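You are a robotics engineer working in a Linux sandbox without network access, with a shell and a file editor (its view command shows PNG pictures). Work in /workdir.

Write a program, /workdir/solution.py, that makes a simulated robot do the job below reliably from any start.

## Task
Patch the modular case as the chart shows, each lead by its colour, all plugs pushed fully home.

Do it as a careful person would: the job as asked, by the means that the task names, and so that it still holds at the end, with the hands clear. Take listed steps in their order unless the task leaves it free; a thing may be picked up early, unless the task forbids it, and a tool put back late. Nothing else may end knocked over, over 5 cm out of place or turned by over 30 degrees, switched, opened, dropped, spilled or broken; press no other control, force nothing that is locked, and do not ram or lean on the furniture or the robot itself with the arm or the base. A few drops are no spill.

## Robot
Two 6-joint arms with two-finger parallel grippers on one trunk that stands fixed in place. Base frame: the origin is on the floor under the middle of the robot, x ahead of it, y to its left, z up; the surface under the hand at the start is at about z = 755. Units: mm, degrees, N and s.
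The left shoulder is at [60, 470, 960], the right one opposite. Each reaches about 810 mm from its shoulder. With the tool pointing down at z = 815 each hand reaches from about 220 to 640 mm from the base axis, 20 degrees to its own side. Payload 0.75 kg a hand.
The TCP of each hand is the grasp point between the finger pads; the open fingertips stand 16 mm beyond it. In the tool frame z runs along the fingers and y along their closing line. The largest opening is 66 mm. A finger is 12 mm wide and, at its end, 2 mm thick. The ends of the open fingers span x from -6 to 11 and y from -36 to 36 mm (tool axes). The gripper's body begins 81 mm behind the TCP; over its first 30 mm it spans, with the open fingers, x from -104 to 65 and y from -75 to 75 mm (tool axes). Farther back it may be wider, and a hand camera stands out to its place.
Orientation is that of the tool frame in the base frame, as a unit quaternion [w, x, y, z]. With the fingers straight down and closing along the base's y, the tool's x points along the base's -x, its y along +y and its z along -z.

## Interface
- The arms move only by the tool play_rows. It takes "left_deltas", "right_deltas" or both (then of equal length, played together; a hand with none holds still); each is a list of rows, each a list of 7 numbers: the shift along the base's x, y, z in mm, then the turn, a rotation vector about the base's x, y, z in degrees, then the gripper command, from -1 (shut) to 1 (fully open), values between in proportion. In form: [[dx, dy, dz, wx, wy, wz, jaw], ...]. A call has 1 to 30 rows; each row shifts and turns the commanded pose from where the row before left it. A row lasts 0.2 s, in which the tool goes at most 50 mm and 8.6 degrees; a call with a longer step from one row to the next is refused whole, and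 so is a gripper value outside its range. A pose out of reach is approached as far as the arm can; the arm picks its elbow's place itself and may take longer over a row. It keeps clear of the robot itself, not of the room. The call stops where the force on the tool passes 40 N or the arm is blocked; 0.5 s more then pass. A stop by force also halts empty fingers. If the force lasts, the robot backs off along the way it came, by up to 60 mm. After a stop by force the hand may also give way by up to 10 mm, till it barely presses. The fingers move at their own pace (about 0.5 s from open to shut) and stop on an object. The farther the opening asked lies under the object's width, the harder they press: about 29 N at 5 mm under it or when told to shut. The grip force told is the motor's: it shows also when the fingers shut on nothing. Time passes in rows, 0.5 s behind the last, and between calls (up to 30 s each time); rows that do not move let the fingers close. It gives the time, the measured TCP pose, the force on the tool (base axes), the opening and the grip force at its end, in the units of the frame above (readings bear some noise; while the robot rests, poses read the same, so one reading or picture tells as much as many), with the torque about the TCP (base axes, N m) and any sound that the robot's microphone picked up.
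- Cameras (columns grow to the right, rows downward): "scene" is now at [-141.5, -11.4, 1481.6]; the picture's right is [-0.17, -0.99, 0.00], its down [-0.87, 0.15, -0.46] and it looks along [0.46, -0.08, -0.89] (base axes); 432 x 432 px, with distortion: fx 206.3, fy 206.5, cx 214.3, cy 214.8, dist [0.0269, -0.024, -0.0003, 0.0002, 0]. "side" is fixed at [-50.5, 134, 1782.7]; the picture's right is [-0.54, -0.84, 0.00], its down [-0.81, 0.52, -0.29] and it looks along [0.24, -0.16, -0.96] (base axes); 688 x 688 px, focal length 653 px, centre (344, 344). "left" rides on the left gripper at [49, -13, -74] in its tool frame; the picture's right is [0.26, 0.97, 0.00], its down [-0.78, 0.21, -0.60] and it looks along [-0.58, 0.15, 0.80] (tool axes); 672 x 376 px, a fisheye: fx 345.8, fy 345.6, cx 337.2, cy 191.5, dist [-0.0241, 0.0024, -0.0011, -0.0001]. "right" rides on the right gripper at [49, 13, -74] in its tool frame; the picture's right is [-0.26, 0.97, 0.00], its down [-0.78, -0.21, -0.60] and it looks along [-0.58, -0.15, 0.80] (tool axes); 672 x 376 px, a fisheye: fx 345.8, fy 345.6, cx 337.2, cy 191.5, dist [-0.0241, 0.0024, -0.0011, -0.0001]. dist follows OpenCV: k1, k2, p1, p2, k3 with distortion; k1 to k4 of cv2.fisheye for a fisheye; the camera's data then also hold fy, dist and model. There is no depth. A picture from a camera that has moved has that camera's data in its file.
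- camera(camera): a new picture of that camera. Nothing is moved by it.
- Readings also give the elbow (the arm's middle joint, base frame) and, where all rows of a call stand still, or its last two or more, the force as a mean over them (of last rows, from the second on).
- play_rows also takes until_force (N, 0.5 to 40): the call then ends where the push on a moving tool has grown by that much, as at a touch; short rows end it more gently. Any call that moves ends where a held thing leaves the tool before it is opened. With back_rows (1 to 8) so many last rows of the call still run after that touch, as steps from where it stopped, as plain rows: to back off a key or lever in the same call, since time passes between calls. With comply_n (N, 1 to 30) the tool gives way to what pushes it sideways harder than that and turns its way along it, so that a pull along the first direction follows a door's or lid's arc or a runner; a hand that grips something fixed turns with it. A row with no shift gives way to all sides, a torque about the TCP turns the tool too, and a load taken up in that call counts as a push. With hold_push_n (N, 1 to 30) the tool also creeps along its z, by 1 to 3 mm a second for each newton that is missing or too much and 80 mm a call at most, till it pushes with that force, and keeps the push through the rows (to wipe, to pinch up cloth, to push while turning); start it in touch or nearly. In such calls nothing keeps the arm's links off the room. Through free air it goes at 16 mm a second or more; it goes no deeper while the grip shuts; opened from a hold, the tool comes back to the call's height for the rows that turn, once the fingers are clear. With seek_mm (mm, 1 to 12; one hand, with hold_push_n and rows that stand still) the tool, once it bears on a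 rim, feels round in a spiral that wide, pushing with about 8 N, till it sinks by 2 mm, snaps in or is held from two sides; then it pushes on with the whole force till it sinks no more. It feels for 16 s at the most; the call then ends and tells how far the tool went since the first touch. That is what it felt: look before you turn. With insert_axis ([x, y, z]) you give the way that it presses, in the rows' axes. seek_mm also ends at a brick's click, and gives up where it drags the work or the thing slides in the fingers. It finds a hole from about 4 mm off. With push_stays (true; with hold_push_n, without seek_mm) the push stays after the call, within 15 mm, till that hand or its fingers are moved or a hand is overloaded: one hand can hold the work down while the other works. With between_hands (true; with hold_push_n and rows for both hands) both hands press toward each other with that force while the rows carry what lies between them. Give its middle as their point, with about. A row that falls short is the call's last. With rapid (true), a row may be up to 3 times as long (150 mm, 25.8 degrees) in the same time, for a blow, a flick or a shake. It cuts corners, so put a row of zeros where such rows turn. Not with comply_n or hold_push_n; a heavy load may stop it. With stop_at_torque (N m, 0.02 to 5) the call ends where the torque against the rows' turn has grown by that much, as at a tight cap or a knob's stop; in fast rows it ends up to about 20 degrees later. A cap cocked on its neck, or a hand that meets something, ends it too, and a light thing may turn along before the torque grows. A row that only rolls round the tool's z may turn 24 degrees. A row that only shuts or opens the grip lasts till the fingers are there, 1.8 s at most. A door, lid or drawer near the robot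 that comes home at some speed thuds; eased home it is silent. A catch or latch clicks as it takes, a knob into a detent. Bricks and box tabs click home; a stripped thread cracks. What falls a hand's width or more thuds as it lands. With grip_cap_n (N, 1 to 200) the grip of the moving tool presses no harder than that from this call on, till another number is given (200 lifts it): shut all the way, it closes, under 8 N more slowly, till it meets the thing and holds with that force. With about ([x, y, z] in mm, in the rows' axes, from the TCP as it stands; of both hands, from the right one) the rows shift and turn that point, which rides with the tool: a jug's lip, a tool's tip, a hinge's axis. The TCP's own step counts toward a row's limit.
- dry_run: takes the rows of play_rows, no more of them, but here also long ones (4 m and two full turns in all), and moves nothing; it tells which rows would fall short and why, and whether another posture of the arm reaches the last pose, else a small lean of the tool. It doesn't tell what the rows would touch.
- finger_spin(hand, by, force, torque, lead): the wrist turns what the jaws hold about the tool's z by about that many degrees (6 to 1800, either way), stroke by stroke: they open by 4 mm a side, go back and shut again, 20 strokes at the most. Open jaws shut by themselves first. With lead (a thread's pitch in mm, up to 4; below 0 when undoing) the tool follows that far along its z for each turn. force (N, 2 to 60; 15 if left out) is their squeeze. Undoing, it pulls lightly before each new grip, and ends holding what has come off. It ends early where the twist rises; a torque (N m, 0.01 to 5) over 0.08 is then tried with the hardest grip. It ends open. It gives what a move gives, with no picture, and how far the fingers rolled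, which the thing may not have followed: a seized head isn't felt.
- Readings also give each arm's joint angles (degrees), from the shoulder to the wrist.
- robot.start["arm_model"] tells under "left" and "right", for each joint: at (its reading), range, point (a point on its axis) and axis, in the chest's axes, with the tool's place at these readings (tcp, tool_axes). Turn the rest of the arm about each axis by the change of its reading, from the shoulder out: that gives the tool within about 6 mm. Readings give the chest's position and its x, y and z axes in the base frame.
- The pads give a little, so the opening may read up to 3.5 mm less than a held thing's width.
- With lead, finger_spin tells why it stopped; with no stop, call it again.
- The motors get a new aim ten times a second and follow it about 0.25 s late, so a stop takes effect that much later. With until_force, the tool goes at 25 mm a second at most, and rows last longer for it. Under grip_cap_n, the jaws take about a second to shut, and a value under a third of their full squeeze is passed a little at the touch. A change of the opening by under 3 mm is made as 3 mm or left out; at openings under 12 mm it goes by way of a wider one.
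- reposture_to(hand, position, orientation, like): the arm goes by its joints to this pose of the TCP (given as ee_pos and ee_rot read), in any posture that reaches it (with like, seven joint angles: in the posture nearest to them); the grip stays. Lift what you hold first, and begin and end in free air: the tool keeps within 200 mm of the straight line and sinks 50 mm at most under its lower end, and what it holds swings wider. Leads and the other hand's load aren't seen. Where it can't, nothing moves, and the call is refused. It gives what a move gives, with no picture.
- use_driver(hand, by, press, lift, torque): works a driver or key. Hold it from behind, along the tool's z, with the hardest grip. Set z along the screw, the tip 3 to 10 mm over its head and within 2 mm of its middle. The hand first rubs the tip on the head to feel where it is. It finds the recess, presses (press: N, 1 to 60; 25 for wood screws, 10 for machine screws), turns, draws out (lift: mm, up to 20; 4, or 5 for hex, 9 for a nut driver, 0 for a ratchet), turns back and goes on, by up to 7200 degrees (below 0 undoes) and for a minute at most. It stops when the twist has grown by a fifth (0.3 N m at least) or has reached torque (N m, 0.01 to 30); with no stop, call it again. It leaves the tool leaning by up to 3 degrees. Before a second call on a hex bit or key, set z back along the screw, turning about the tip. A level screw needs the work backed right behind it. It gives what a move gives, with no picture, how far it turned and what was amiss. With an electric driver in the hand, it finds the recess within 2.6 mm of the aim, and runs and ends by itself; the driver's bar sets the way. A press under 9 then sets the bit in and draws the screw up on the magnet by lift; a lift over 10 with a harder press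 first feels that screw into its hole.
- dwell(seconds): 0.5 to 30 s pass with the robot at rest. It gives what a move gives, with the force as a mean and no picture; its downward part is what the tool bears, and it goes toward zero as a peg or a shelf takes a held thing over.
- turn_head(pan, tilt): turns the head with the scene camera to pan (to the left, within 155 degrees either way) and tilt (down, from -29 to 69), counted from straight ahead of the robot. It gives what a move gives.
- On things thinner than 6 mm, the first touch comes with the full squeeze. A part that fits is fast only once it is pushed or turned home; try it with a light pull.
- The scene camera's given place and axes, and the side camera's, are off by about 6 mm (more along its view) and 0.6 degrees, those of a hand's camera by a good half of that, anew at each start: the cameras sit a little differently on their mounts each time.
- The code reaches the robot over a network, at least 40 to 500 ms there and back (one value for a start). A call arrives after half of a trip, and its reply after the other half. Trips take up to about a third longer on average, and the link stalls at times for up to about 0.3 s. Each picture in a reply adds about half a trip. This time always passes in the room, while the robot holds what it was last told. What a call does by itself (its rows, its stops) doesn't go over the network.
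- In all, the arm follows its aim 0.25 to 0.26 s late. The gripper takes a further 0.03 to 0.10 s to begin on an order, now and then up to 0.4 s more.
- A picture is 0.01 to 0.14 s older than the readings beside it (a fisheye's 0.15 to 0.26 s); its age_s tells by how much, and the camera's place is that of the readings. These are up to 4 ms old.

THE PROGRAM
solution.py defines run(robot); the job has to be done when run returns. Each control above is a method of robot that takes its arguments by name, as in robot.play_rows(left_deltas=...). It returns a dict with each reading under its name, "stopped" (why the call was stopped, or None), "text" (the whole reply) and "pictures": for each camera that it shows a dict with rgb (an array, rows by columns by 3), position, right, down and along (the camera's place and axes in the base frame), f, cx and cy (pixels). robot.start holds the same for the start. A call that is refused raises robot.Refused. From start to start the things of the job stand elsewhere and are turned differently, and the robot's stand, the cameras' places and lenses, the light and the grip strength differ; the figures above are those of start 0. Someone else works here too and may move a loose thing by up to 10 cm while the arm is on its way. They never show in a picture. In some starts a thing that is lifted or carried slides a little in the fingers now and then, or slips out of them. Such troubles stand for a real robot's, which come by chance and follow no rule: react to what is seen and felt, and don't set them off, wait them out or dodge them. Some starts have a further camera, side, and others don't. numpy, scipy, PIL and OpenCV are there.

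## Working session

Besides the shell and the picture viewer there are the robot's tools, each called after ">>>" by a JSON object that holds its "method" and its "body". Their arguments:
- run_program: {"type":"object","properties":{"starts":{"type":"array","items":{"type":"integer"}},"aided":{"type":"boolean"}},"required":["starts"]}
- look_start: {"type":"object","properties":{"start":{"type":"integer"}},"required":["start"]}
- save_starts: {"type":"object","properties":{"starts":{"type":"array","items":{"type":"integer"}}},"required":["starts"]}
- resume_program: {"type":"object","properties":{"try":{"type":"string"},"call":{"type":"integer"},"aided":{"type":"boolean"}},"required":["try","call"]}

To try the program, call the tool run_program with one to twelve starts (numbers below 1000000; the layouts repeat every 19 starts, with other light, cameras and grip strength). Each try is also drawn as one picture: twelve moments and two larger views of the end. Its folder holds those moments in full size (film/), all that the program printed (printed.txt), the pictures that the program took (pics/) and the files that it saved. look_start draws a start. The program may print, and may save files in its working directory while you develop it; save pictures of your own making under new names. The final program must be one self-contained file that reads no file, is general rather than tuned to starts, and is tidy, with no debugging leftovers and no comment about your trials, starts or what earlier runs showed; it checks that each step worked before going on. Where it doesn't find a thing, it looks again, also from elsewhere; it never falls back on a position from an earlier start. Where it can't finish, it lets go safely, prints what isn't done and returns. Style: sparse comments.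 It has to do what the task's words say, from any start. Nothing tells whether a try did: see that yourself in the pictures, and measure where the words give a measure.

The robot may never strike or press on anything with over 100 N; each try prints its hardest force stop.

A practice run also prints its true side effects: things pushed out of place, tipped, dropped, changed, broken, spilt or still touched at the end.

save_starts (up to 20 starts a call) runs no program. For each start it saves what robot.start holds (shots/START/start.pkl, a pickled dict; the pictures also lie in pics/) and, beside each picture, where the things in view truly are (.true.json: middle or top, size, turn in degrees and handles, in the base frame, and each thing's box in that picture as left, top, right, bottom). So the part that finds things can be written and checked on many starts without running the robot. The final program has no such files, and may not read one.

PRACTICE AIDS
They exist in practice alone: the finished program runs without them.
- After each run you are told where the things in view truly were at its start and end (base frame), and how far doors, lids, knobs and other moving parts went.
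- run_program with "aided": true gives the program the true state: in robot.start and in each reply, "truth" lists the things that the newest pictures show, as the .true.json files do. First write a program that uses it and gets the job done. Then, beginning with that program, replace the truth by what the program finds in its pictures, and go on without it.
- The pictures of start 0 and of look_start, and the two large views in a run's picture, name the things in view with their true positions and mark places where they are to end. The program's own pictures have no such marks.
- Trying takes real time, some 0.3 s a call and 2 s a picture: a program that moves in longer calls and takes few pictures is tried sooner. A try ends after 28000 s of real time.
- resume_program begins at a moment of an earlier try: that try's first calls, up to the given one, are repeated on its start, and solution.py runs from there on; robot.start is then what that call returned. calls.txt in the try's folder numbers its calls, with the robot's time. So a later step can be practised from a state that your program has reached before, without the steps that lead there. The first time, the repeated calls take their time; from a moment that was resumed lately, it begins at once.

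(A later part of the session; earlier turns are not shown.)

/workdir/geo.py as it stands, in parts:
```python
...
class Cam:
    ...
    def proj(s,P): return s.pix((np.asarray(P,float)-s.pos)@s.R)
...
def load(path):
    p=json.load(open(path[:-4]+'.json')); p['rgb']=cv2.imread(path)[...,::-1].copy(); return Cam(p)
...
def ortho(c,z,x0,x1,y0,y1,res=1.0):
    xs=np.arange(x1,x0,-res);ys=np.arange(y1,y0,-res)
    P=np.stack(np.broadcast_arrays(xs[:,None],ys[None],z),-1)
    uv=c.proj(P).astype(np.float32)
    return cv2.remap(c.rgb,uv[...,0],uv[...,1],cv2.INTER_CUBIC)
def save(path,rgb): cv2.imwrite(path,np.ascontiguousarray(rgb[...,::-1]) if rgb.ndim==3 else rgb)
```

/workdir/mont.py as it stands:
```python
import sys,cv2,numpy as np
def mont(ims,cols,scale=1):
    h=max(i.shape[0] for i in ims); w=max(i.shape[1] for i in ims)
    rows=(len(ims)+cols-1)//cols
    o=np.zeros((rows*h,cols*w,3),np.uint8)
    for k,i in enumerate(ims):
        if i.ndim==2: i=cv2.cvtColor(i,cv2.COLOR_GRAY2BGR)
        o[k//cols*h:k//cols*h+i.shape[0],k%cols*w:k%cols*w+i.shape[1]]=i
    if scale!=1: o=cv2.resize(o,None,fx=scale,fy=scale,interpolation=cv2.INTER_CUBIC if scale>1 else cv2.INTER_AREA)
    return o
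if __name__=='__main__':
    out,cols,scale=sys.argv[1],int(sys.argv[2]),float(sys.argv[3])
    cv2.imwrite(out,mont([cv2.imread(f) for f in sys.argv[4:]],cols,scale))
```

```bash
cd /workdir; cat > devlib.py <<'E'
import time
def quatR(q): return Rot.from_quat([q[1],q[2],q[3],q[0]]).as_matrix()
def rotv(v): return Rot.from_rotvec(np.radians(v)).as_matrix()
def logR(R): return np.degrees(Rot.from_matrix(R).as_rotvec())
DOWN=np.diag([-1.,1,-1])
def ori(az,tilt,flip=False):
    # tool z leans by tilt from straight down toward azimuth az; unflipped: camera (+x) on the lower/near side
    R=rotv([0,0,az])@rotv([0,-tilt,0])@DOWN
    return R@np.diag([-1.,-1,1]) if flip else R
class Dev:
    def __init__(s,robot):
        s.r=robot; s.last=robot.start; s.n=0
        s.cmd={h:s.pose(h) for h in('left','right')}
        s.jaw={h:(1. if robot.start[h+'_gripper_width']>60 else -1.) for h in s.cmd}; s.log=[]
    def pose(s,h): return np.array(s.last[h+'_ee_pos'],float),quatR(s.last[h+'_ee_rot'])
    def rows(s,h,p,R,jaw,n):
        p0,R0=s.cmd[h]; w=logR(R@R0.T)/n; d=(p-p0)/n
        return [[*map(float,d),*map(float,w),float(jaw)]]*n
    def go(s,goals,step=30,turn=8,hold=0,show=True,**kw):
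        n=1
        g={}
        for h,(p,R,*j) in goals.items():
            p=s.cmd[h][0] if p is None else np.array(p,float); R=s.cmd[h][1] if R is None else R
            if j: s.jaw[h]=j[0]
            g[h]=(p,R)
            n=max(n,int(np.ceil(np.linalg.norm(p-s.cmd[h][0])/step)),int(np.ceil(np.linalg.norm(logR(R@s.cmd[h][1].T))/turn)))
        rows={h:s.rows(h,*g[h],s.jaw[h],n)+[[0,0,0,0,0,0,s.jaw[h]]]*hold for h in g}
        for k in range(0,n+hold,30):
            s.last=s.r.play_rows(**{h+'_deltas':r[k:k+30] for h,r in rows.items()},**kw)
            if s.last['stopped']: break
        for h in g: s.cmd[h]=g[h]
        if show:
            for h in g: s.show(h)
        if s.last['stopped']: print('  STOP',s.last['stopped'])
        return s.last
    def show(s,h):
        p,R=s.pose(h); L=s.last
        print(f"t={L['time']} {h} cmd={s.cmd[h][0].round(1)} err={(p-s.cmd[h][0]).round(1)} rot={logR(R@s.cmd[h][1].T).round(1)} F={L[h+'_ft_force']} w={L[h+'_gripper_width']} g={L[h+'_grasp_force']} q={L[h+'_joint angles']}")
    def snap(s,c,name=None):
        L=s.r.camera(camera=c); p=L['pictures'][c]
        s.log.append((name,c,{k:v for k,v in L.items() if k!='pictures'},{k:v for k,v in s.last.items() if k!='pictures'},p,dict(s.cmd)))
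        return Cam(p)
    def dump(s): pickle.dump(s.log,open('log.pkl','wb'))
E
cat > mk.sh <<'E'
#!/bin/bash
cat geo.py devlib.py "$@" > solution.py
E
chmod +x mk.sh
cat > e1.py <<'E'
def run(robot):
    d=Dev(robot); t=time.time()
    r=d.go({'left':([300,250,1050],ori(0,0)),'right':([280,-50,1000],ori(0,0))}); print(r['text'],list(r),list(r.get('pictures',{})),time.time()-t)
    r=robot.camera(camera='right'); print(r['text'],list(r),time.time()-t)
    d.snap('right')
    d.go({'right':(None,None)},hold=3)
    d.go({'right':([280,-50,1000],ori(0,-20))},hold=2); d.snap('right')
    d.go({'right':([320,-50,930],ori(0,-20))},hold=2); d.snap('right')
    d.go({'right':([320,-130,930],ori(0,-20))},hold=2); d.snap('right')
    d.go({'right':([320,30,930],ori(0,-20))},hold=2); d.snap('right')
    d.go({'right':([320,-50,930],ori(0,0))},hold=2); d.snap('right')
    d.go({'right':([320,-50,930],ori(0,0),-1)},hold=4); d.snap('right')
    d.go({'right':([320,-50,930],ori(0,0),-0.55)},hold=4); d.snap('right')
    d.go({'right':([300,-50,960],ori(0,0),-0.55),'left':([320,200,1000],ori(-90,50),1)},hold=4); d.snap('left'); d.snap('side')
    d.go({'right':([300,-50,960],ori(90,0),-0.55)},hold=4); d.snap('left'); d.snap('side'); d.snap('scene')
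    print(time.time()-t)
    d.dump()
E
./mk.sh e1.py
```

```text
(no output)
```

>>> {"method": "run_program", "body": {"starts": [0], "aided": true}}

```text
start 0: the program ran to its end; ended at 24 s after 25 calls; force stops 0; side effects: none; picture: runs/002_start0/film.png
truly, at the start (base frame, mm): red modular lead middle [273.0, 301.0, 758.0]; red modular plug middle [271.0, 194.0, 762.0], turned 57.0 degrees; red modular plug middle [307.0, 199.0, 762.0], turned -180.0 degrees; white modular lead middle [267.0, -413.0, 758.0]; white modular plug middle [254.0, -306.0, 762.0], turned 143.0 degrees; white modular plug middle [290.0, -308.0, 762.0], turned 36.0 degrees; green modular lead middle [360.0, 297.0, 758.0]; green modular plug middle [342.0, 190.0, 762.0], turned 11.0 degrees; green modular plug middle [378.0, 190.0, 762.0], turned 167.0 degrees; blue modular lead middle [336.0, -408.0, 758.0]; blue modular plug middle [328.0, -301.0, 762.0], turned 159.0 degrees; blue modular plug middle [364.0, -304.0, 762.0], turned 50.0 degrees; orange modular lead middle [434.0, 315.0, 758.0]; orange modular plug middle [416.0, 209.0, 762.0], turned 12.0 degrees; orange modular plug middle [452.0, 208.0, 762.0], turned 173.0 degrees; purple modular lead middle [434.0, -417.0, 758.0]
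truly, at the end (base frame, mm): red modular lead middle [273.0, 301.0, 758.0]; red modular plug middle [271.0, 194.0, 762.0], turned 57.0 degrees; red modular plug middle [307.0, 199.0, 762.0], turned -180.0 degrees; white modular lead middle [267.0, -413.0, 758.0]; white modular plug middle [254.0, -306.0, 762.0], turned 143.0 degrees; white modular plug middle [290.0, -308.0, 762.0], turned 36.0 degrees; green modular lead middle [360.0, 297.0, 758.0]; green modular plug middle [342.0, 190.0, 762.0], turned 11.0 degrees; green modular plug middle [378.0, 190.0, 762.0], turned 167.0 degrees; blue modular lead middle [336.0, -408.0, 758.0]; blue modular plug middle [328.0, -301.0, 762.0], turned 159.0 degrees; blue modular plug middle [364.0, -304.0, 762.0], turned 50.0 degrees; orange modular lead middle [434.0, 315.0, 758.0]; orange modular plug middle [416.0, 209.0, 762.0], turned 12.0 degrees; orange modular plug middle [452.0, 208.0, 762.0], turned 173.0 degrees; purple modular lead middle [434.0, -417.0, 758.0]
 joints allow a turn about the tool's z of: [110.0, -230.0]
chest position: [0.1, -0.1, 959.9]
chest axes: [[1.0, 0.0, 0.0], [0.0, 1.0, 0.0], [0.0, 0.0, 1.0]]
head pan, tilt: [-9.8, 62.4] ['stopped', 'text', 'time', 'left_ee_pos', 'left_ee_rot', 'left_ft_force', 'left_moment', 'left_gripper_width', 'left_grasp_force', 'left_joint angles', 'left_elbow', 'right_ee_pos', 'right_ee_rot', 'right_ft_force', 'right_moment', 'right_gripper_width', 'right_grasp_force', 'right_joint angles', 'right_elbow', "left joints allow a turn about the tool's z of", "right joints allow a turn about the tool's z of", 'chest position', 'chest axes', 'head pan, tilt', 'truth', 'pictures'] [] 1.0393304824829102
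taken ['stopped', 'text', 'taken', 'truth', 'pictures'] 2.228469133377075
t=2.8 right cmd=[ 280.  -50. 1000.] err=[-0.4 -0.7  8.7] rot=[ 0.7 -0.6  0.1] F=[1.8, 2.0, 6.0] w=66.0 g=0.0 q=[62.4, 22.6, 0.0, 68.4, -0.1, 88.1, 62.3]
t=4.3 right cmd=[ 280.  -50. 1000.] err=[-1.5 -2.   2.9] rot=[ 0.  -0.5 -0.5] F=[-11.1, -16.0, -5.3] w=66.0 g=0.0 q=[55.7, 30.9, 0.0, 58.3, 16.5, 101.4, 57.8]
t=6.0 right cmd=[320. -50. 930.] err=[-2.9 -1.   5.5] rot=[ 0.5 -0.4 -0.4] F=[-3.3, -2.9, 3.0] w=66.0 g=0.1 q=[52.2, 37.7, 0.0, 59.3, 15.8, 94.6, 52.0]
t=7.7 right cmd=[ 320. -130.  930.] err=[-2.3 -1.3 -9.6] rot=[-0.9  1.  -0.4] F=[11.7, 12.4, -1.2] w=66.0 g=0.3 q=[46.0, 26.9, 0.0, 81.3, 14.5, 87.3, 43.9]
t=9.6 right cmd=[320.  30. 930.] err=[ -0.1 -14.9   0.6] rot=[ 0.2 -0.7 -0.4] F=[-6.9, -10.7, -2.0] w=66.0 g=0.0 q=[56.0, 61.0, 0.0, 16.4, 17.6, 112.6, 61.7]
t=11.6 right cmd=[320. -50. 930.] err=[ -0.6 -15.6 -13.1] rot=[-1.1  1.   0. ] F=[10.7, 15.3, -0.4] w=66.0 g=0.1 q=[57.2, 28.7, 0.0, 76.3, 0.2, 76.5, 57.1]
t=13.6 right cmd=[320. -50. 930.] err=[ -0.4 -15.9 -13. ] rot=[-1.1  0.7  0. ] F=[7.6, 11.4, -1.4] w=0.0 g=22.9 q=[57.3, 28.6, 0.0, 76.5, 0.0, 76.4, 57.2]
t=15.5 right cmd=[320. -50. 930.] err=[ -0.4 -15.9 -13. ] rot=[-1.1  0.7  0. ] F=[7.6, 11.2, -2.0] w=15.0 g=0.1 q=[57.3, 28.6, 0.0, 76.5, 0.0, 76.4, 57.2]
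t=19.6 right cmd=[300. -50. 960.] err=[  0.1 -16.6 -15. ] rot=[-1.5  0.9  0.1] F=[3.8, 3.5, -3.7] w=15.0 g=0.0 q=[59.3, 25.2, 0.0, 76.6, 0.0, 79.9, 59.1]
t=19.6 left cmd=[ 320.  200. 1000.] err=[-1.5  1.4  6.5] rot=[-0.4  0.3 -0.6] F=[-0.2, -1.8, 3.0] w=66.0 g=0.0 q=[23.8, -8.3, 0.0, 124.3, 58.1, 56.7, -97.5]
t=23.6 right cmd=[300. -50. 960.] err=[ -1.7 -16.8  -9.1] rot=[-1.2  2.2 -0.2] F=[0.0, -0.3, -3.7] w=15.0 g=0.0 q=[58.9, 25.1, 0.0, 75.7, 1.2, 81.4, -31.1]
32.558149099349976
```

```bash
cd /workdir; ls -R runs | head -80; head -c 2500 runs/002_start0/printed.txt; cat runs/002_start0/calls.txt | cut -c1-200 | head -30; python3 - <<'E'
import pickle
L=pickle.load(open('runs/002_start0/log.pkl','rb'))
print(L[4][3]['text'])
print(L[4][2])
E
```

```text
runs:
002_start0

runs/002_start0:
calls.txt
film
film.png
log.pkl
pics
printed.txt
solution.py

runs/002_start0/film:
00_0s.png
01_0s.png
02_6s.png
03_6s.png
04_12s.png
05_12s.png
06_20s.png
07_20s.png
08_24s.png
09_24s.png
10_24s.png
11_24s.png

runs/002_start0/pics:
000_left.json
000_left.png
000_right.json
000_right.png
000_scene.json
000_scene.png
000_side.json
000_side.png
002_right.json
002_right.png
003_right.json
003_right.png
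006_right.json
006_right.png
009_right.json
009_right.png
011_right.json
011_right.png
013_right.json
013_right.png
016_right.json
016_right.png
018_right.json
018_right.png
020_right.json
020_right.png
023_left.json
023_left.png
024_side.json
024_side.png
026_left.json
026_left.png
027_side.json
027_side.png
028_scene.json
028_scene.png
t=1.2 left cmd=[ 300.  250. 1050.] err=[ 1.5 -1.3 -3.4] rot=[0.8 0.8 0. ] F=[7.7, -9.6, 5.0] w=66.0 g=0.0 q=[42.6, -5.2, 0.0, 98.7, 0.0, 87.7, 42.5]
t=1.2 right cmd=[ 280.  -50. 1000.] err=[-0.4 -1.   9.3] rot=[ 0.7 -0.5  0.1] F=[1.7, 1.9, 4.5] w=66.0 g=0.1 q=[62.4, 22.6, 0.0, 68.4, -0.1, 88.2, 62.3]
time: 1.2
left_ee_pos: [301.5, 248.7, 1046.6]
left_ee_rot: [-0.007, 0.0, 1.0, 0.007]
left_ft_force: [7.7, -9.6, 5.0]
left_moment: [0.23, 0.19, 0.05]
left_gripper_width: 66.0
left_grasp_force: 0.0
left_joint angles: [42.6, -5.2, 0.0, 98.7, 0.0, 87.7, 42.5]
left_elbow: [84.0, 447.9, 1263.8]
right_ee_pos: [279.6, -51.0, 1009.3]
right_ee_rot: [0.004, -0.001, 1.0, 0.006]
right_ft_force: [1.7, 1.9, 4.5]
right_moment: [-0.17, 0.2, 0.05]
right_gripper_width: 66.0
right_grasp_force: 0.1
right_joint angles: [62.4, 22.6, 0.0, 68.4, -0.1, 88.2, 62.3]
right_elbow: [139.1, -319.1, 1214.1]
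left joints allow a turn about the tool's z of: [210.0, -130.0]
right joints allow a turn about the tool's z of: [110.0, -230.0]
chest position: [0.1, -0.1, 959.9]
chest axes: [[1.0, 0.0, 0.0], [0.0, 1.0, 0.0], [0.0, 0.0, 1.0]]
head pan, tilt: [-9.8, 62.4] ['stopped', 'text', 'time', 'left_ee_pos', 'left_ee_rot', 'left_ft_force', 'left_moment', 'left_gripper_width', 'left_grasp_force', 'left_joint angles', 'left_elbow', 'right_ee_pos', 'right_ee_rot', 'right_ft_force', 'right_moment', 'right_gripper_width', 'right_grasp_force', 'right_joint angles', 'right_elbow', "left joints allow a turn about the tool's z of", "right joints allow a turn about the tool's z of", 'chest position', 'chest axes', 'head pan, tilt', 'truth', 'pictures'] [] 1.0393304824829102
taken ['stopped', 'text', 'taken', 'truth', 'pictures'] 2.228469133377075
t=2.8 right cmd=[ 280.  -50. 1000.] err=[-0.4 -0.7  8.7] rot=[ 0.7 -0.6  0.1] F=[1.8, 2.0, 6.0] w=66.0 g=0.0 q=[62.4, 22.6, 0.0, 68.4, -0.1, 88.1, 62.3]
t=4.3 right cmd=[ 280.  -50. 1000.] err=[-1.5 -2.   2.9] rot=[ 0.  -0.5 -0.5] F=[-11.1, -16.0, -5.3] w=66.0 g=0.0 q=[55.7, 30.9, 0.0, 58.3, 16.5, 101.4, 57.8]
t=6.0 right cmd=[320. -50. 930.] err=[-2.9 -1.   5.5] rot=[ 0.5 -0.4 -0.4] F=[-3.3, -2.9, 3.0] w=66.0 g=0.1 q=[52.2, 37.7, 0.0, 59.3, 15.8, 94.6, 52.0]
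t=7.7 right cmd=[ 320. -130.  930.] err=[-2.3 -1.3 -9.6] rot=[-0.9  1.  -0.4] F=[11.7, 12.4, -1.2] w=66.0 g=0.3 q=[46.0, 26.9, 0.0, 81.3, 14.5, 87.3, 43.9]
t=9.6 right cmd=[320.  30. 930.] err=[ -0.1 -14.9   0.6] rot=[ 0.2 -0.7 -0.4] F=[-6.9, -10.7, -2.0] w=66.0 g=0.0 q=[56.0, 61.0, 0.0, 16.4, 17.6, 112.6, 61.7]1 1.2 s play_rows
2 1.3 s camera
3 1.4 s camera
4 2.8 s play_rows
5 4.3 s play_rows
6 4.4 s camera
7 6.0 s play_rows
8 6.1 s camera
9 7.7 s play_rows
10 7.7 s camera
11 9.6 s play_rows
12 9.7 s camera
13 11.6 s play_rows
14 11.6 s camera
15 13.6 s play_rows
16 13.7 s camera
17 15.5 s play_rows
18 15.6 s camera
19 19.6 s play_rows
20 19.6 s camera
21 19.7 s camera
22 23.6 s play_rows
23 23.6 s camera
24 23.7 s camera
25 23.8 s camera
time: 9.6
left_ee_pos: [301.1, 249.4, 1046.3]
left_ee_rot: [-0.007, 0.0, 1.0, 0.007]
left_ft_force: [8.3, -9.2, 4.9]
left_moment: [0.28, 0.2, 0.02]
left_gripper_width: 66.0
left_grasp_force: 0.0
left_joint angles: [42.5, -5.3, 0.0, 98.9, 0.0, 87.6, 42.5]
left_elbow: [82.9, 449.1, 1264.0]
right_ee_pos: [319.9, 15.1, 930.6]
right_ee_rot: [-0.168, 0.003, 0.986, 0.002]
right_ft_force: [-6.9, -10.7, -2.0]
right_moment: [0.17, -0.22, -0.09]
right_gripper_width: 66.0
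right_grasp_force: 0.0
right_joint angles: [56.0, 61.0, 0.0, 16.4, 17.6, 112.6, 61.7]
right_elbow: [222.8, -228.9, 1053.1]
right hand out of reach, approached as far as the arm can: row 6 (row 6: the arm is stretched; short by 14.0 mm and 0.0 degrees)
right joints allow a turn about the tool's z of: [110.0, -230.0]
chest position: [0.1, -0.1, 959.9]
chest axes: [[1.0, 0.0, 0.0], [0.0, 1.0, 0.0], [0.0, 0.0, 1.0]]
head pan, tilt: [-9.8, 62.4]
{'stopped': None, 'text': 'taken', 'taken': '', 'truth': [{'name': 'red modular lead', 'centre': [273.0, 301.0, 758.0], 'corners': [[273.0, 362.0, 757.0], [250.0, 357.0, 757.0], [266.0, 226.0, 762.0], [302.0, 232.0, 762.0]], 'top_z': 762.0}, {'name': 'red modular plug', 'centre': [271.0, 194.0, 762.0], 'size': [14.0, 14.0, 70.0], 'yaw': 57.0, 'tilt': 90, 'foot_top_z': [755.0, 769.0]}, {'name': 'red modular plug', 'centre': [307.0, 199.0, 762.0], 'size': [14.0, 14.0, 70.0], 'yaw': -180.0, 'tilt': 90, 'foot_top_z': [755.0, 769.0]}, {'name': 'white modular lead', 'centre': [267.0, -413.0, 758.0], 'corners': [[253.0, -339.0, 762.0], [251.0, -470.0, 757.0], [277.0, -472.0, 757.0], [289.0, -341.0, 762.0]], 'top_z': 762.0}, {'name': 'white modular plug', 'centre': [254.0, -306.0, 762.0], 'size': [14.0, 14.0, 70.0], 'yaw': 143.0, 'tilt': 90, 'foot_top_z': [755.0, 769.0]}, {'name': 'white modular plug', 'centre': [290.0, -308.0, 762.0], 'size': [14.0, 14.0, 70.0], 'yaw': 36.0, 'tilt': 90, 'foot_top_z': [755.0, 769.0]}, {'name': 'green modular lead', 'centre': [360.0, 297.0, 758.0], 'corners': [[372.0, 360.0, 757.0], [347.0, 361.0, 757.0], [342.0, 223.0, 762.0], [378.0, 223.0, 762.0]], 'top_z': 762.0}, {'name': 'green modular plug', 'centre': [342.0, 190.0, 762.0], 'size': [14.0, 14.0, 70.0], 'yaw': 11.0, 'tilt': 90, 'foot_top_z': [755.0, 769.0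]}, {'name': 'green modular plug', 'centre': [378.0, 190.0, 762.0], 'size': [14.0, 14.0, 70.0], 'yaw': 167.0, 'tilt': 90, 'foot_top_z': [755.0, 769.0]}, {'name': 'blue modular lead', 'centre': [336.0, -408.0, 758.0], 'corners': [[325.0, -334.0, 762.0], [318.0, -464.0, 757.0], [344.0, -468.0, 757.0], [361.0, -337.0, 762.0]], 'top_z': 762.0}, {'name': 'blue modular plug', 'centre': [328.0, -301.0, 762.0], 'size': [14.0, 14.0, 70.0], 'yaw': 159.0, 'tilt': 90, 'foot_top_z': [755.0, 769.0]}, {'name': 'blue modular plug', 'centre': [364.0, -304.0, 762.0], 'size': [14.0, 14.0, 70.0], 'yaw': 50.0, 'tilt': 90, 'foot_top_z': [755.0, 769.0]}, {'name': 'orange modular lead', 'centre': [434.0, 315.0, 758.0], 'corners': [[445.0, 375.0, 757.0], [421.0, 373.0, 757.0], [416.0, 242.0, 762.0], [452.0, 241.0, 762.0]], 'top_z': 762.0}, {'name': 'orange modular plug', 'centre': [416.0, 209.0, 762.0], 'size': [14.0, 14.0, 70.0], 'yaw': 12.0, 'tilt': 90, 'foot_top_z': [755.0, 769.0]}, {'name': 'orange modular plug', 'centre': [452.0, 208.0, 762.0], 'size': [14.0, 14.0, 70.0], 'yaw': 173.0, 'tilt': 90, 'foot_top_z': [755.0, 769.0]}, {'name': 'purple modular lead', 'centre': [434.0, -417.0, 758.0], 'corners': [[452.0, -344.0, 762.0], [416.0, -343.0, 762.0], [421.0, -480.0, 757.0], [450.0, -478.0, 757.0]], 'top_z': 762.0}]}
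```

```bash
cd /workdir; R=runs/002_start0/pics; python3 mont.py v/a.png 3 1 $R/003_right.png $R/006_right.png $R/009_right.png $R/011_right.png $R/013_right.png $R/016_right.png $R/018_right.png $R/020_right.png $R/023_left.png $R/026_left.png;  python3 mont.py v/b.png 2 1.3 $R/024_side.png $R/027_side.png
```

```text
(no output)
```

View /workdir/v/a.png

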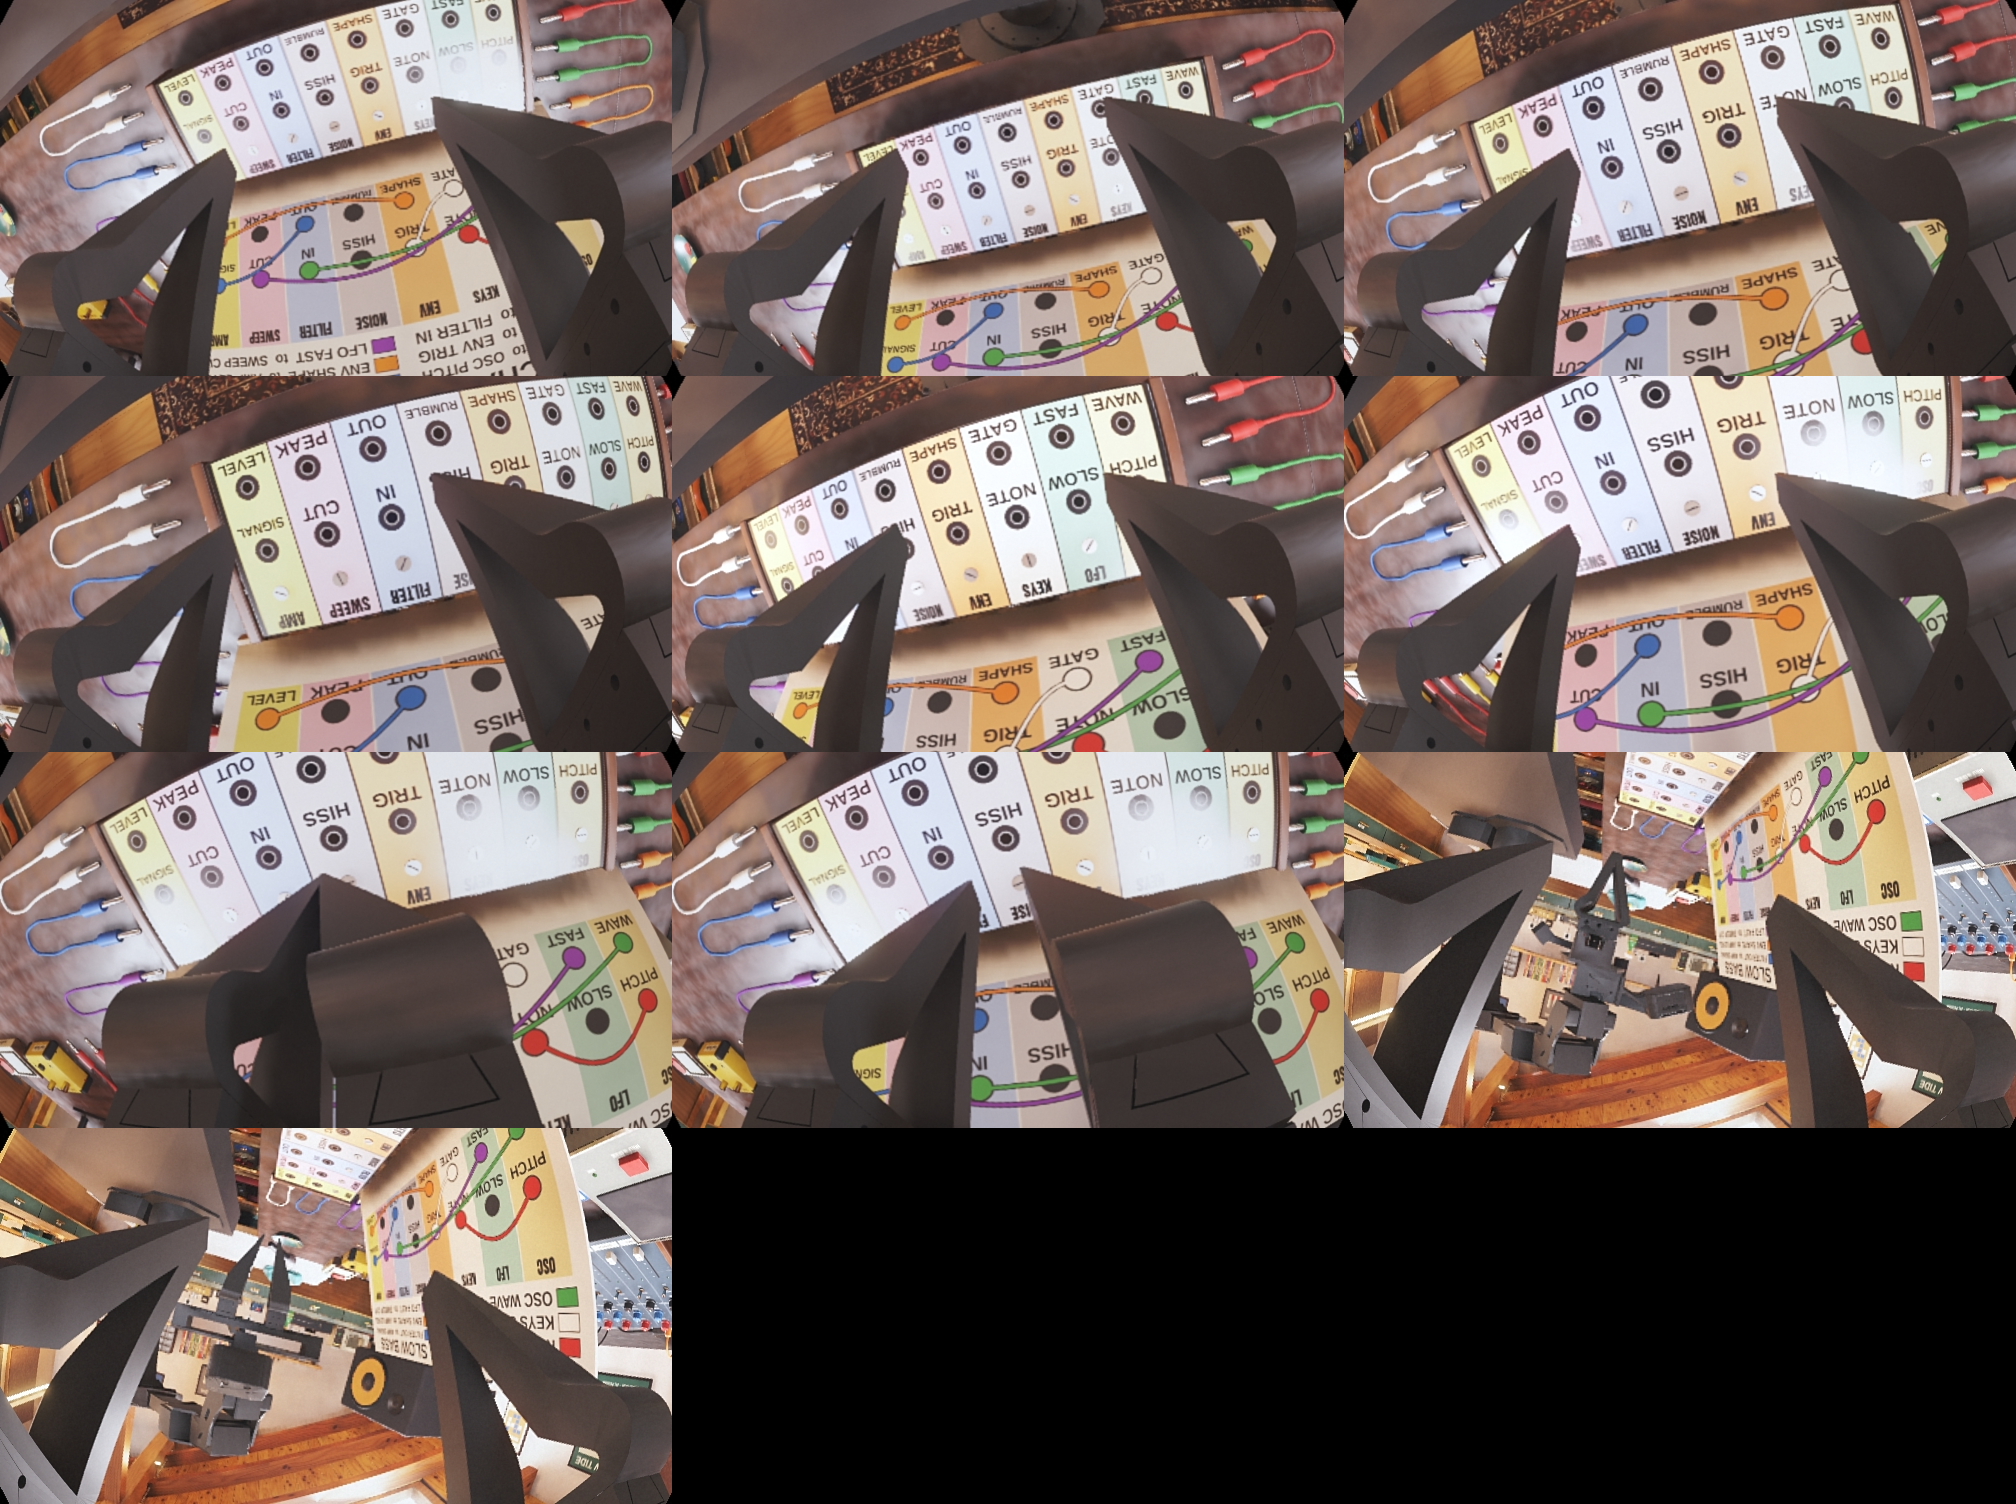

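View /workdir/v/b.png

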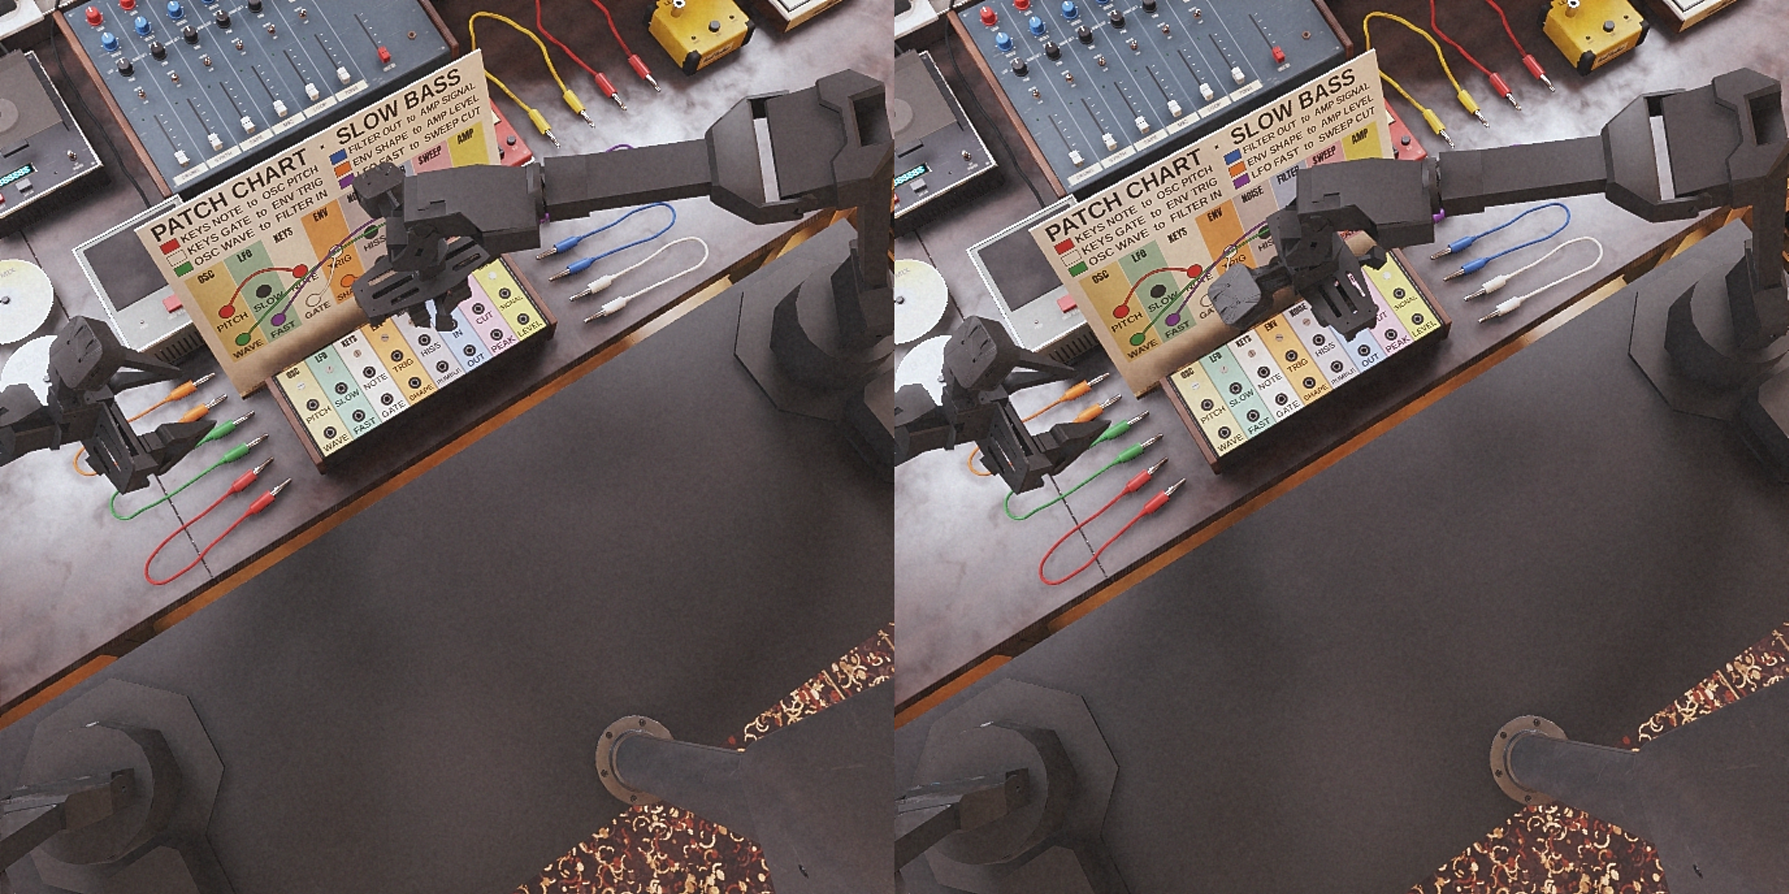

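```bash
cd /workdir; python3 - <<'E'
from geo import *
from mont import mont
import pickle
L=pickle.load(open('runs/002_start0/log.pkl','rb'))
ims=[]
for e in L:
    if e[1]=='left':
        c=Cam(e[4]); p=np.array(e[3]['right_ee_pos'])
        xs=np.arange(-160,200,.4); zs=np.arange(260,-60,-.4)
        P=np.stack(np.broadcast_arrays(p[0]+xs[None],p[1],p[2]+zs[:,None]),-1)
        uv=c.proj(P).astype(np.float32)
        o=cv2.remap(c.rgb,uv[...,0],uv[...,1],cv2.INTER_CUBIC)
        o=(255*(o/255.)**.55).astype(np.uint8)
        for x in range(-150,200,50): cv2.line(o,(int((x+160)/.4),0),(int((x+160)/.4),800),(0,255,0),1); cv2.putText(o,str(x),(int((x+160)/.4),12),0,.5,(255,255,0))
        for z in range(-50,260,50): cv2.line(o,(0,int((260-z)/.4)),(900,int((260-z)/.4)),(0,255,0),1); cv2.putText(o,str(z),(0,int((260-z)/.4)),0,.5,(255,255,0))
        ims.append(o)
save('v/a.png',mont(ims,2))
E
```

```text
(no output)
```

View /workdir/v/a.png

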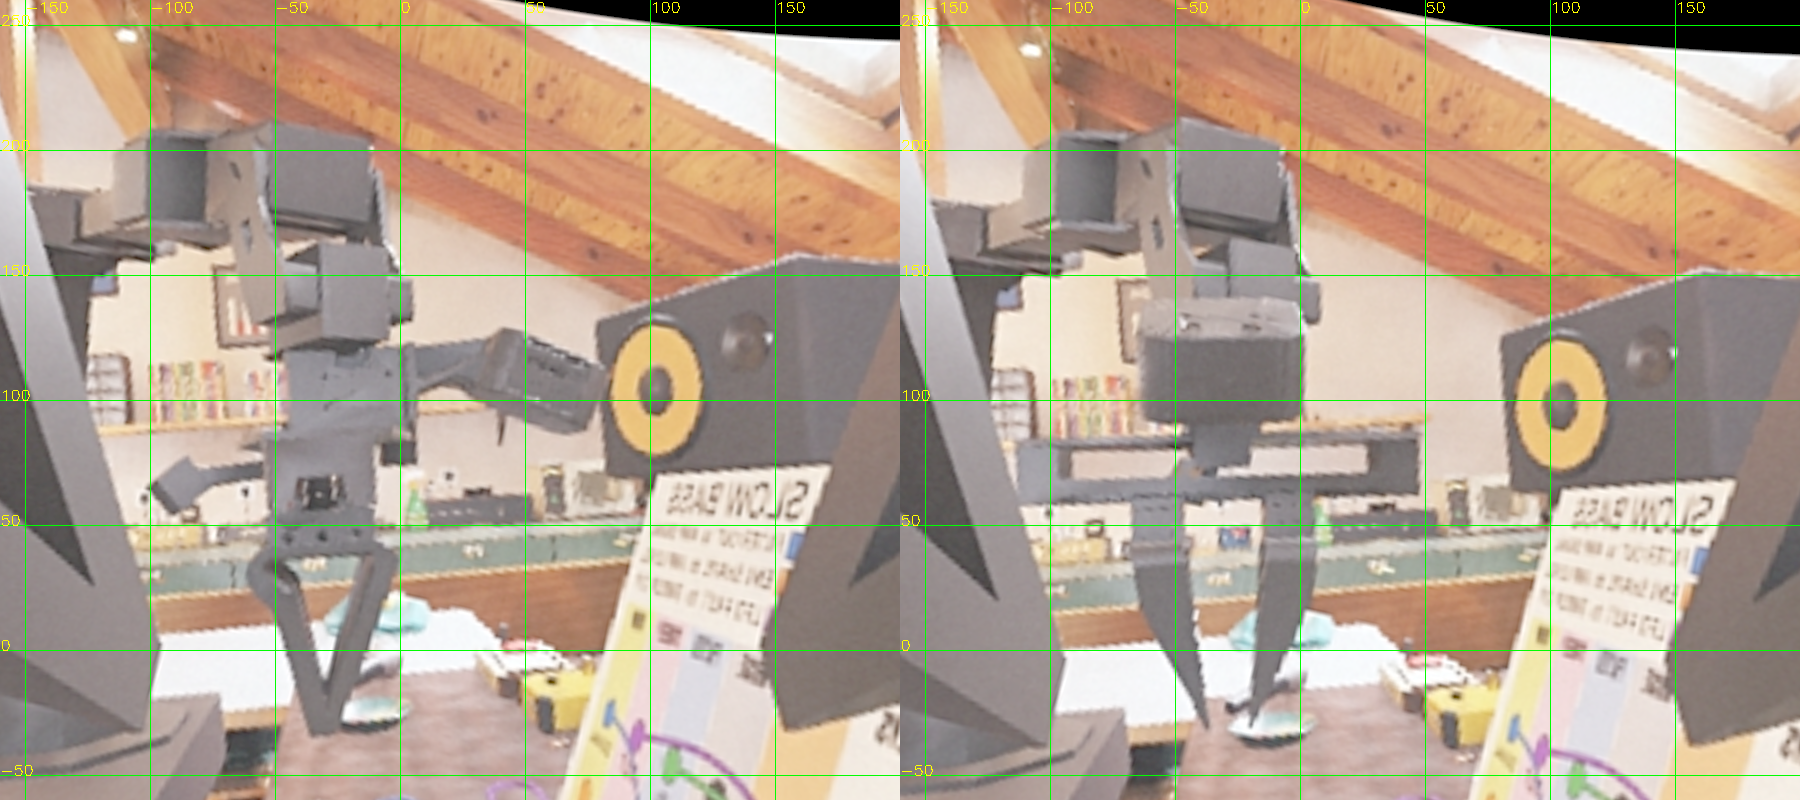

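```bash
cd /workdir; cat > ba0.py <<'E'
from geo import *
from mont import mont
from scipy.optimize import least_squares
R='runs/002_start0/pics/'
lab={'003_right':{(0,7):(185,98),(0,6):(222,82),(0,5):(264,67),(0,4):(310,53),(0,3):(357,40),(1,6):(241,123),(1,5):(281,110),(1,4):(324,97),(1,3):(370,85),(1,2):(415,74)},
'006_right':{(0,6):(921-672,157),(0,5):(962-672,145),(0,4):(1007-672,132),(0,3):(1054-672,120),(0,1):(1144-672,98),(0,0):(1185-672,90),(1,6):(935-672,201),(1,5):(976-672,191),(1,4):(1020-672,180),(1,3):(1065-672,168)},
'009_right':{(0,7):(1500-1344,144),(0,6):(1542-1344,126),(0,5):(1593-1344,107),(0,4):(1650-1344,89),(0,3):(1712-1344,72),(0,2):(1772-1344,57),(0,1):(1830-1344,46),(0,0):(1880-1344,38),(1,5):(1611-1344,167),(1,4):(1668-1344,151),(1,3):(1728-1344,135),(1,0):(1892-1344,98)},
'011_right':{(0,7):(246,487-376),(0,6):(307,467-376),(0,5):(372,449-376),(0,4):(438,433-376),(0,3):(499,421-376),(0,2):(552,413-376),(0,1):(596,408-376),(1,7):(266,550-376),(1,6):(326,533-376),(1,5):(391,517-376),(1,2):(565,477-376),(1,1):(608,468-376)},
'013_right':{(0,5):(839-672,509-376),(0,4):(884-672,490-376),(0,3):(938-672,471-376),(0,2):(998-672,452-376),(0,1):(1061-672,436-376),(0,0):(1122-672,423-376),(1,3):(957-672,533-376),(1,2):(1016-672,517-376),(1,1):(1078-672,501-376)},
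'016_right':{(0,7):(1481-1344,466-376),(0,6):(1528-1344,442-376),(0,5):(1586-1344,418-376),(0,4):(1655-1344,394-376),(1,6):(1555-1344,501-376),(1,5):(1612-1344,482-376),(1,4):(1677-1344,463-376),(1,3):(1746-1344,446-376),(1,2):(1813-1344,433-376),(1,1):(1873-1344,423-376),(1,0):(1924-1344,417-376)}}
cams={k:load(R+k+'.png') for k in lab}
def J(r,c,dx=42): return np.array([285+dx*r,90-40*c,825.])
def setp(c,x,c0): c.R=Rot.from_rotvec(x[:3]).as_matrix()@c0[0]; c.pos=c0[1]+x[3:]
c0={k:(c.R.copy(),c.pos.copy()) for k,c in cams.items()}
def res(x):
    o=[]
    for i,k in enumerate(lab):
        setp(cams[k],x[1+6*i:7+6*i],c0[k])
        o+=[cams[k].proj(J(*j,x[0]))-uv for j,uv in lab[k].items()]
    return np.ravel(o)
s=least_squares(res,np.r_[42,np.zeros(6*len(lab))]);res(s.x)
print(s.x[0],np.std(s.fun))
for i,k in enumerate(lab): print(k,np.degrees(s.x[1+6*i:4+6*i]).round(2),s.x[4+6*i:7+6*i].round(1))
ims=[ortho(cams[k],825,240,410,-240,140,.4) for k in lab]
save('v/a.png',mont(ims,2))
pickle.dump({k:(c.R,c.pos) for k,c in cams.items()},open('ba0.pkl','wb'))
E
python3 ba0.py
```

```text
41.790185781007104 0.3096581191365823
003_right [ 0.28 -0.46 -1.35] [-8.   4.9 21.1]
006_right [-0.34  4.24 -1.5 ] [17.6  7.2 23.6]
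009_right [ 0.26 -0.16 -1.54] [-3.1  4.5 21.3]
011_right [ 0.25 -0.7  -1.62] [-4.3  5.1 20.9]
013_right [ 0.27  1.18 -1.37] [ 2.6  4.5 22.7]
016_right [ 0.12  0.32 -1.6 ] [-2.9  6.4 21.1]
```

View /workdir/v/a.png

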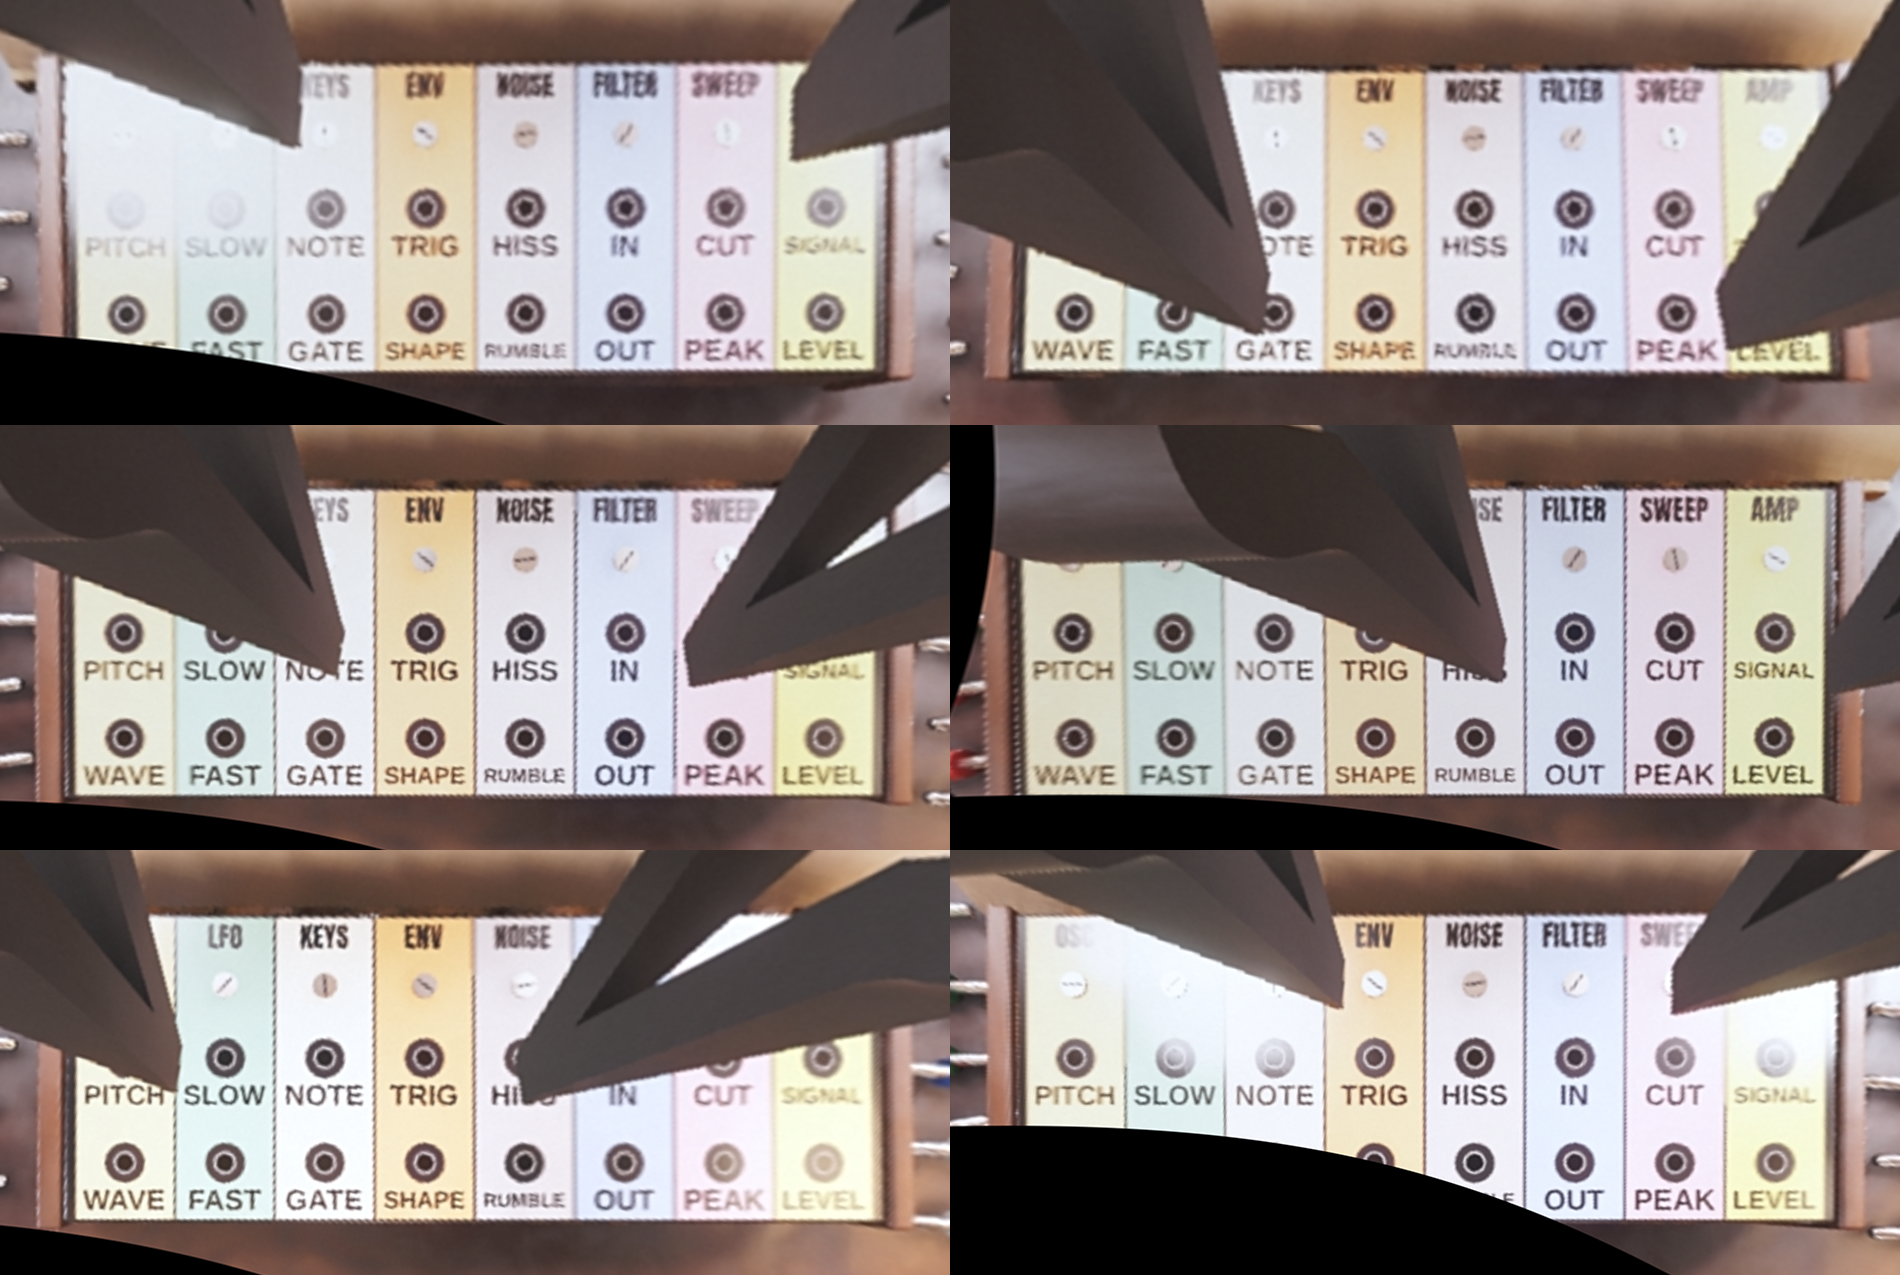

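```bash
cd /workdir; python3 - <<'E'
from geo import *
from mont import mont
P=pickle.load(open('ba0.pkl','rb'))
ims=[]
for z in (782,):
  for k in ['003_right','011_right','009_right','016_right','013_right']:
    c=load('runs/002_start0/pics/'+k+'.png'); c.R,c.pos=P[k]
    for (y0,y1) in [(-500,-240),(130,390)]:
        o=ortho(c,z,230,400,y0,y1,.4).copy()
        for x in range(240,400,20): cv2.line(o,(0,int((400-x)/.4)),(650,int((400-x)/.4)),(0,255,0),1); cv2.putText(o,str(x),(0,int((400-x)/.4)),0,.4,(255,255,0))
        for y in range(y0+10,y1,20): cv2.line(o,(int((y1-y)/.4),0),(int((y1-y)/.4),425),(0,255,0),1); cv2.putText(o,str(y),(int((y1-y)/.4),10),0,.4,(255,255,0))
        ims.append(o)
save('v/a.png',mont([ims[i] for i in (0,2,4,1,5,9)],3))
E
```

```text
(no output)
```

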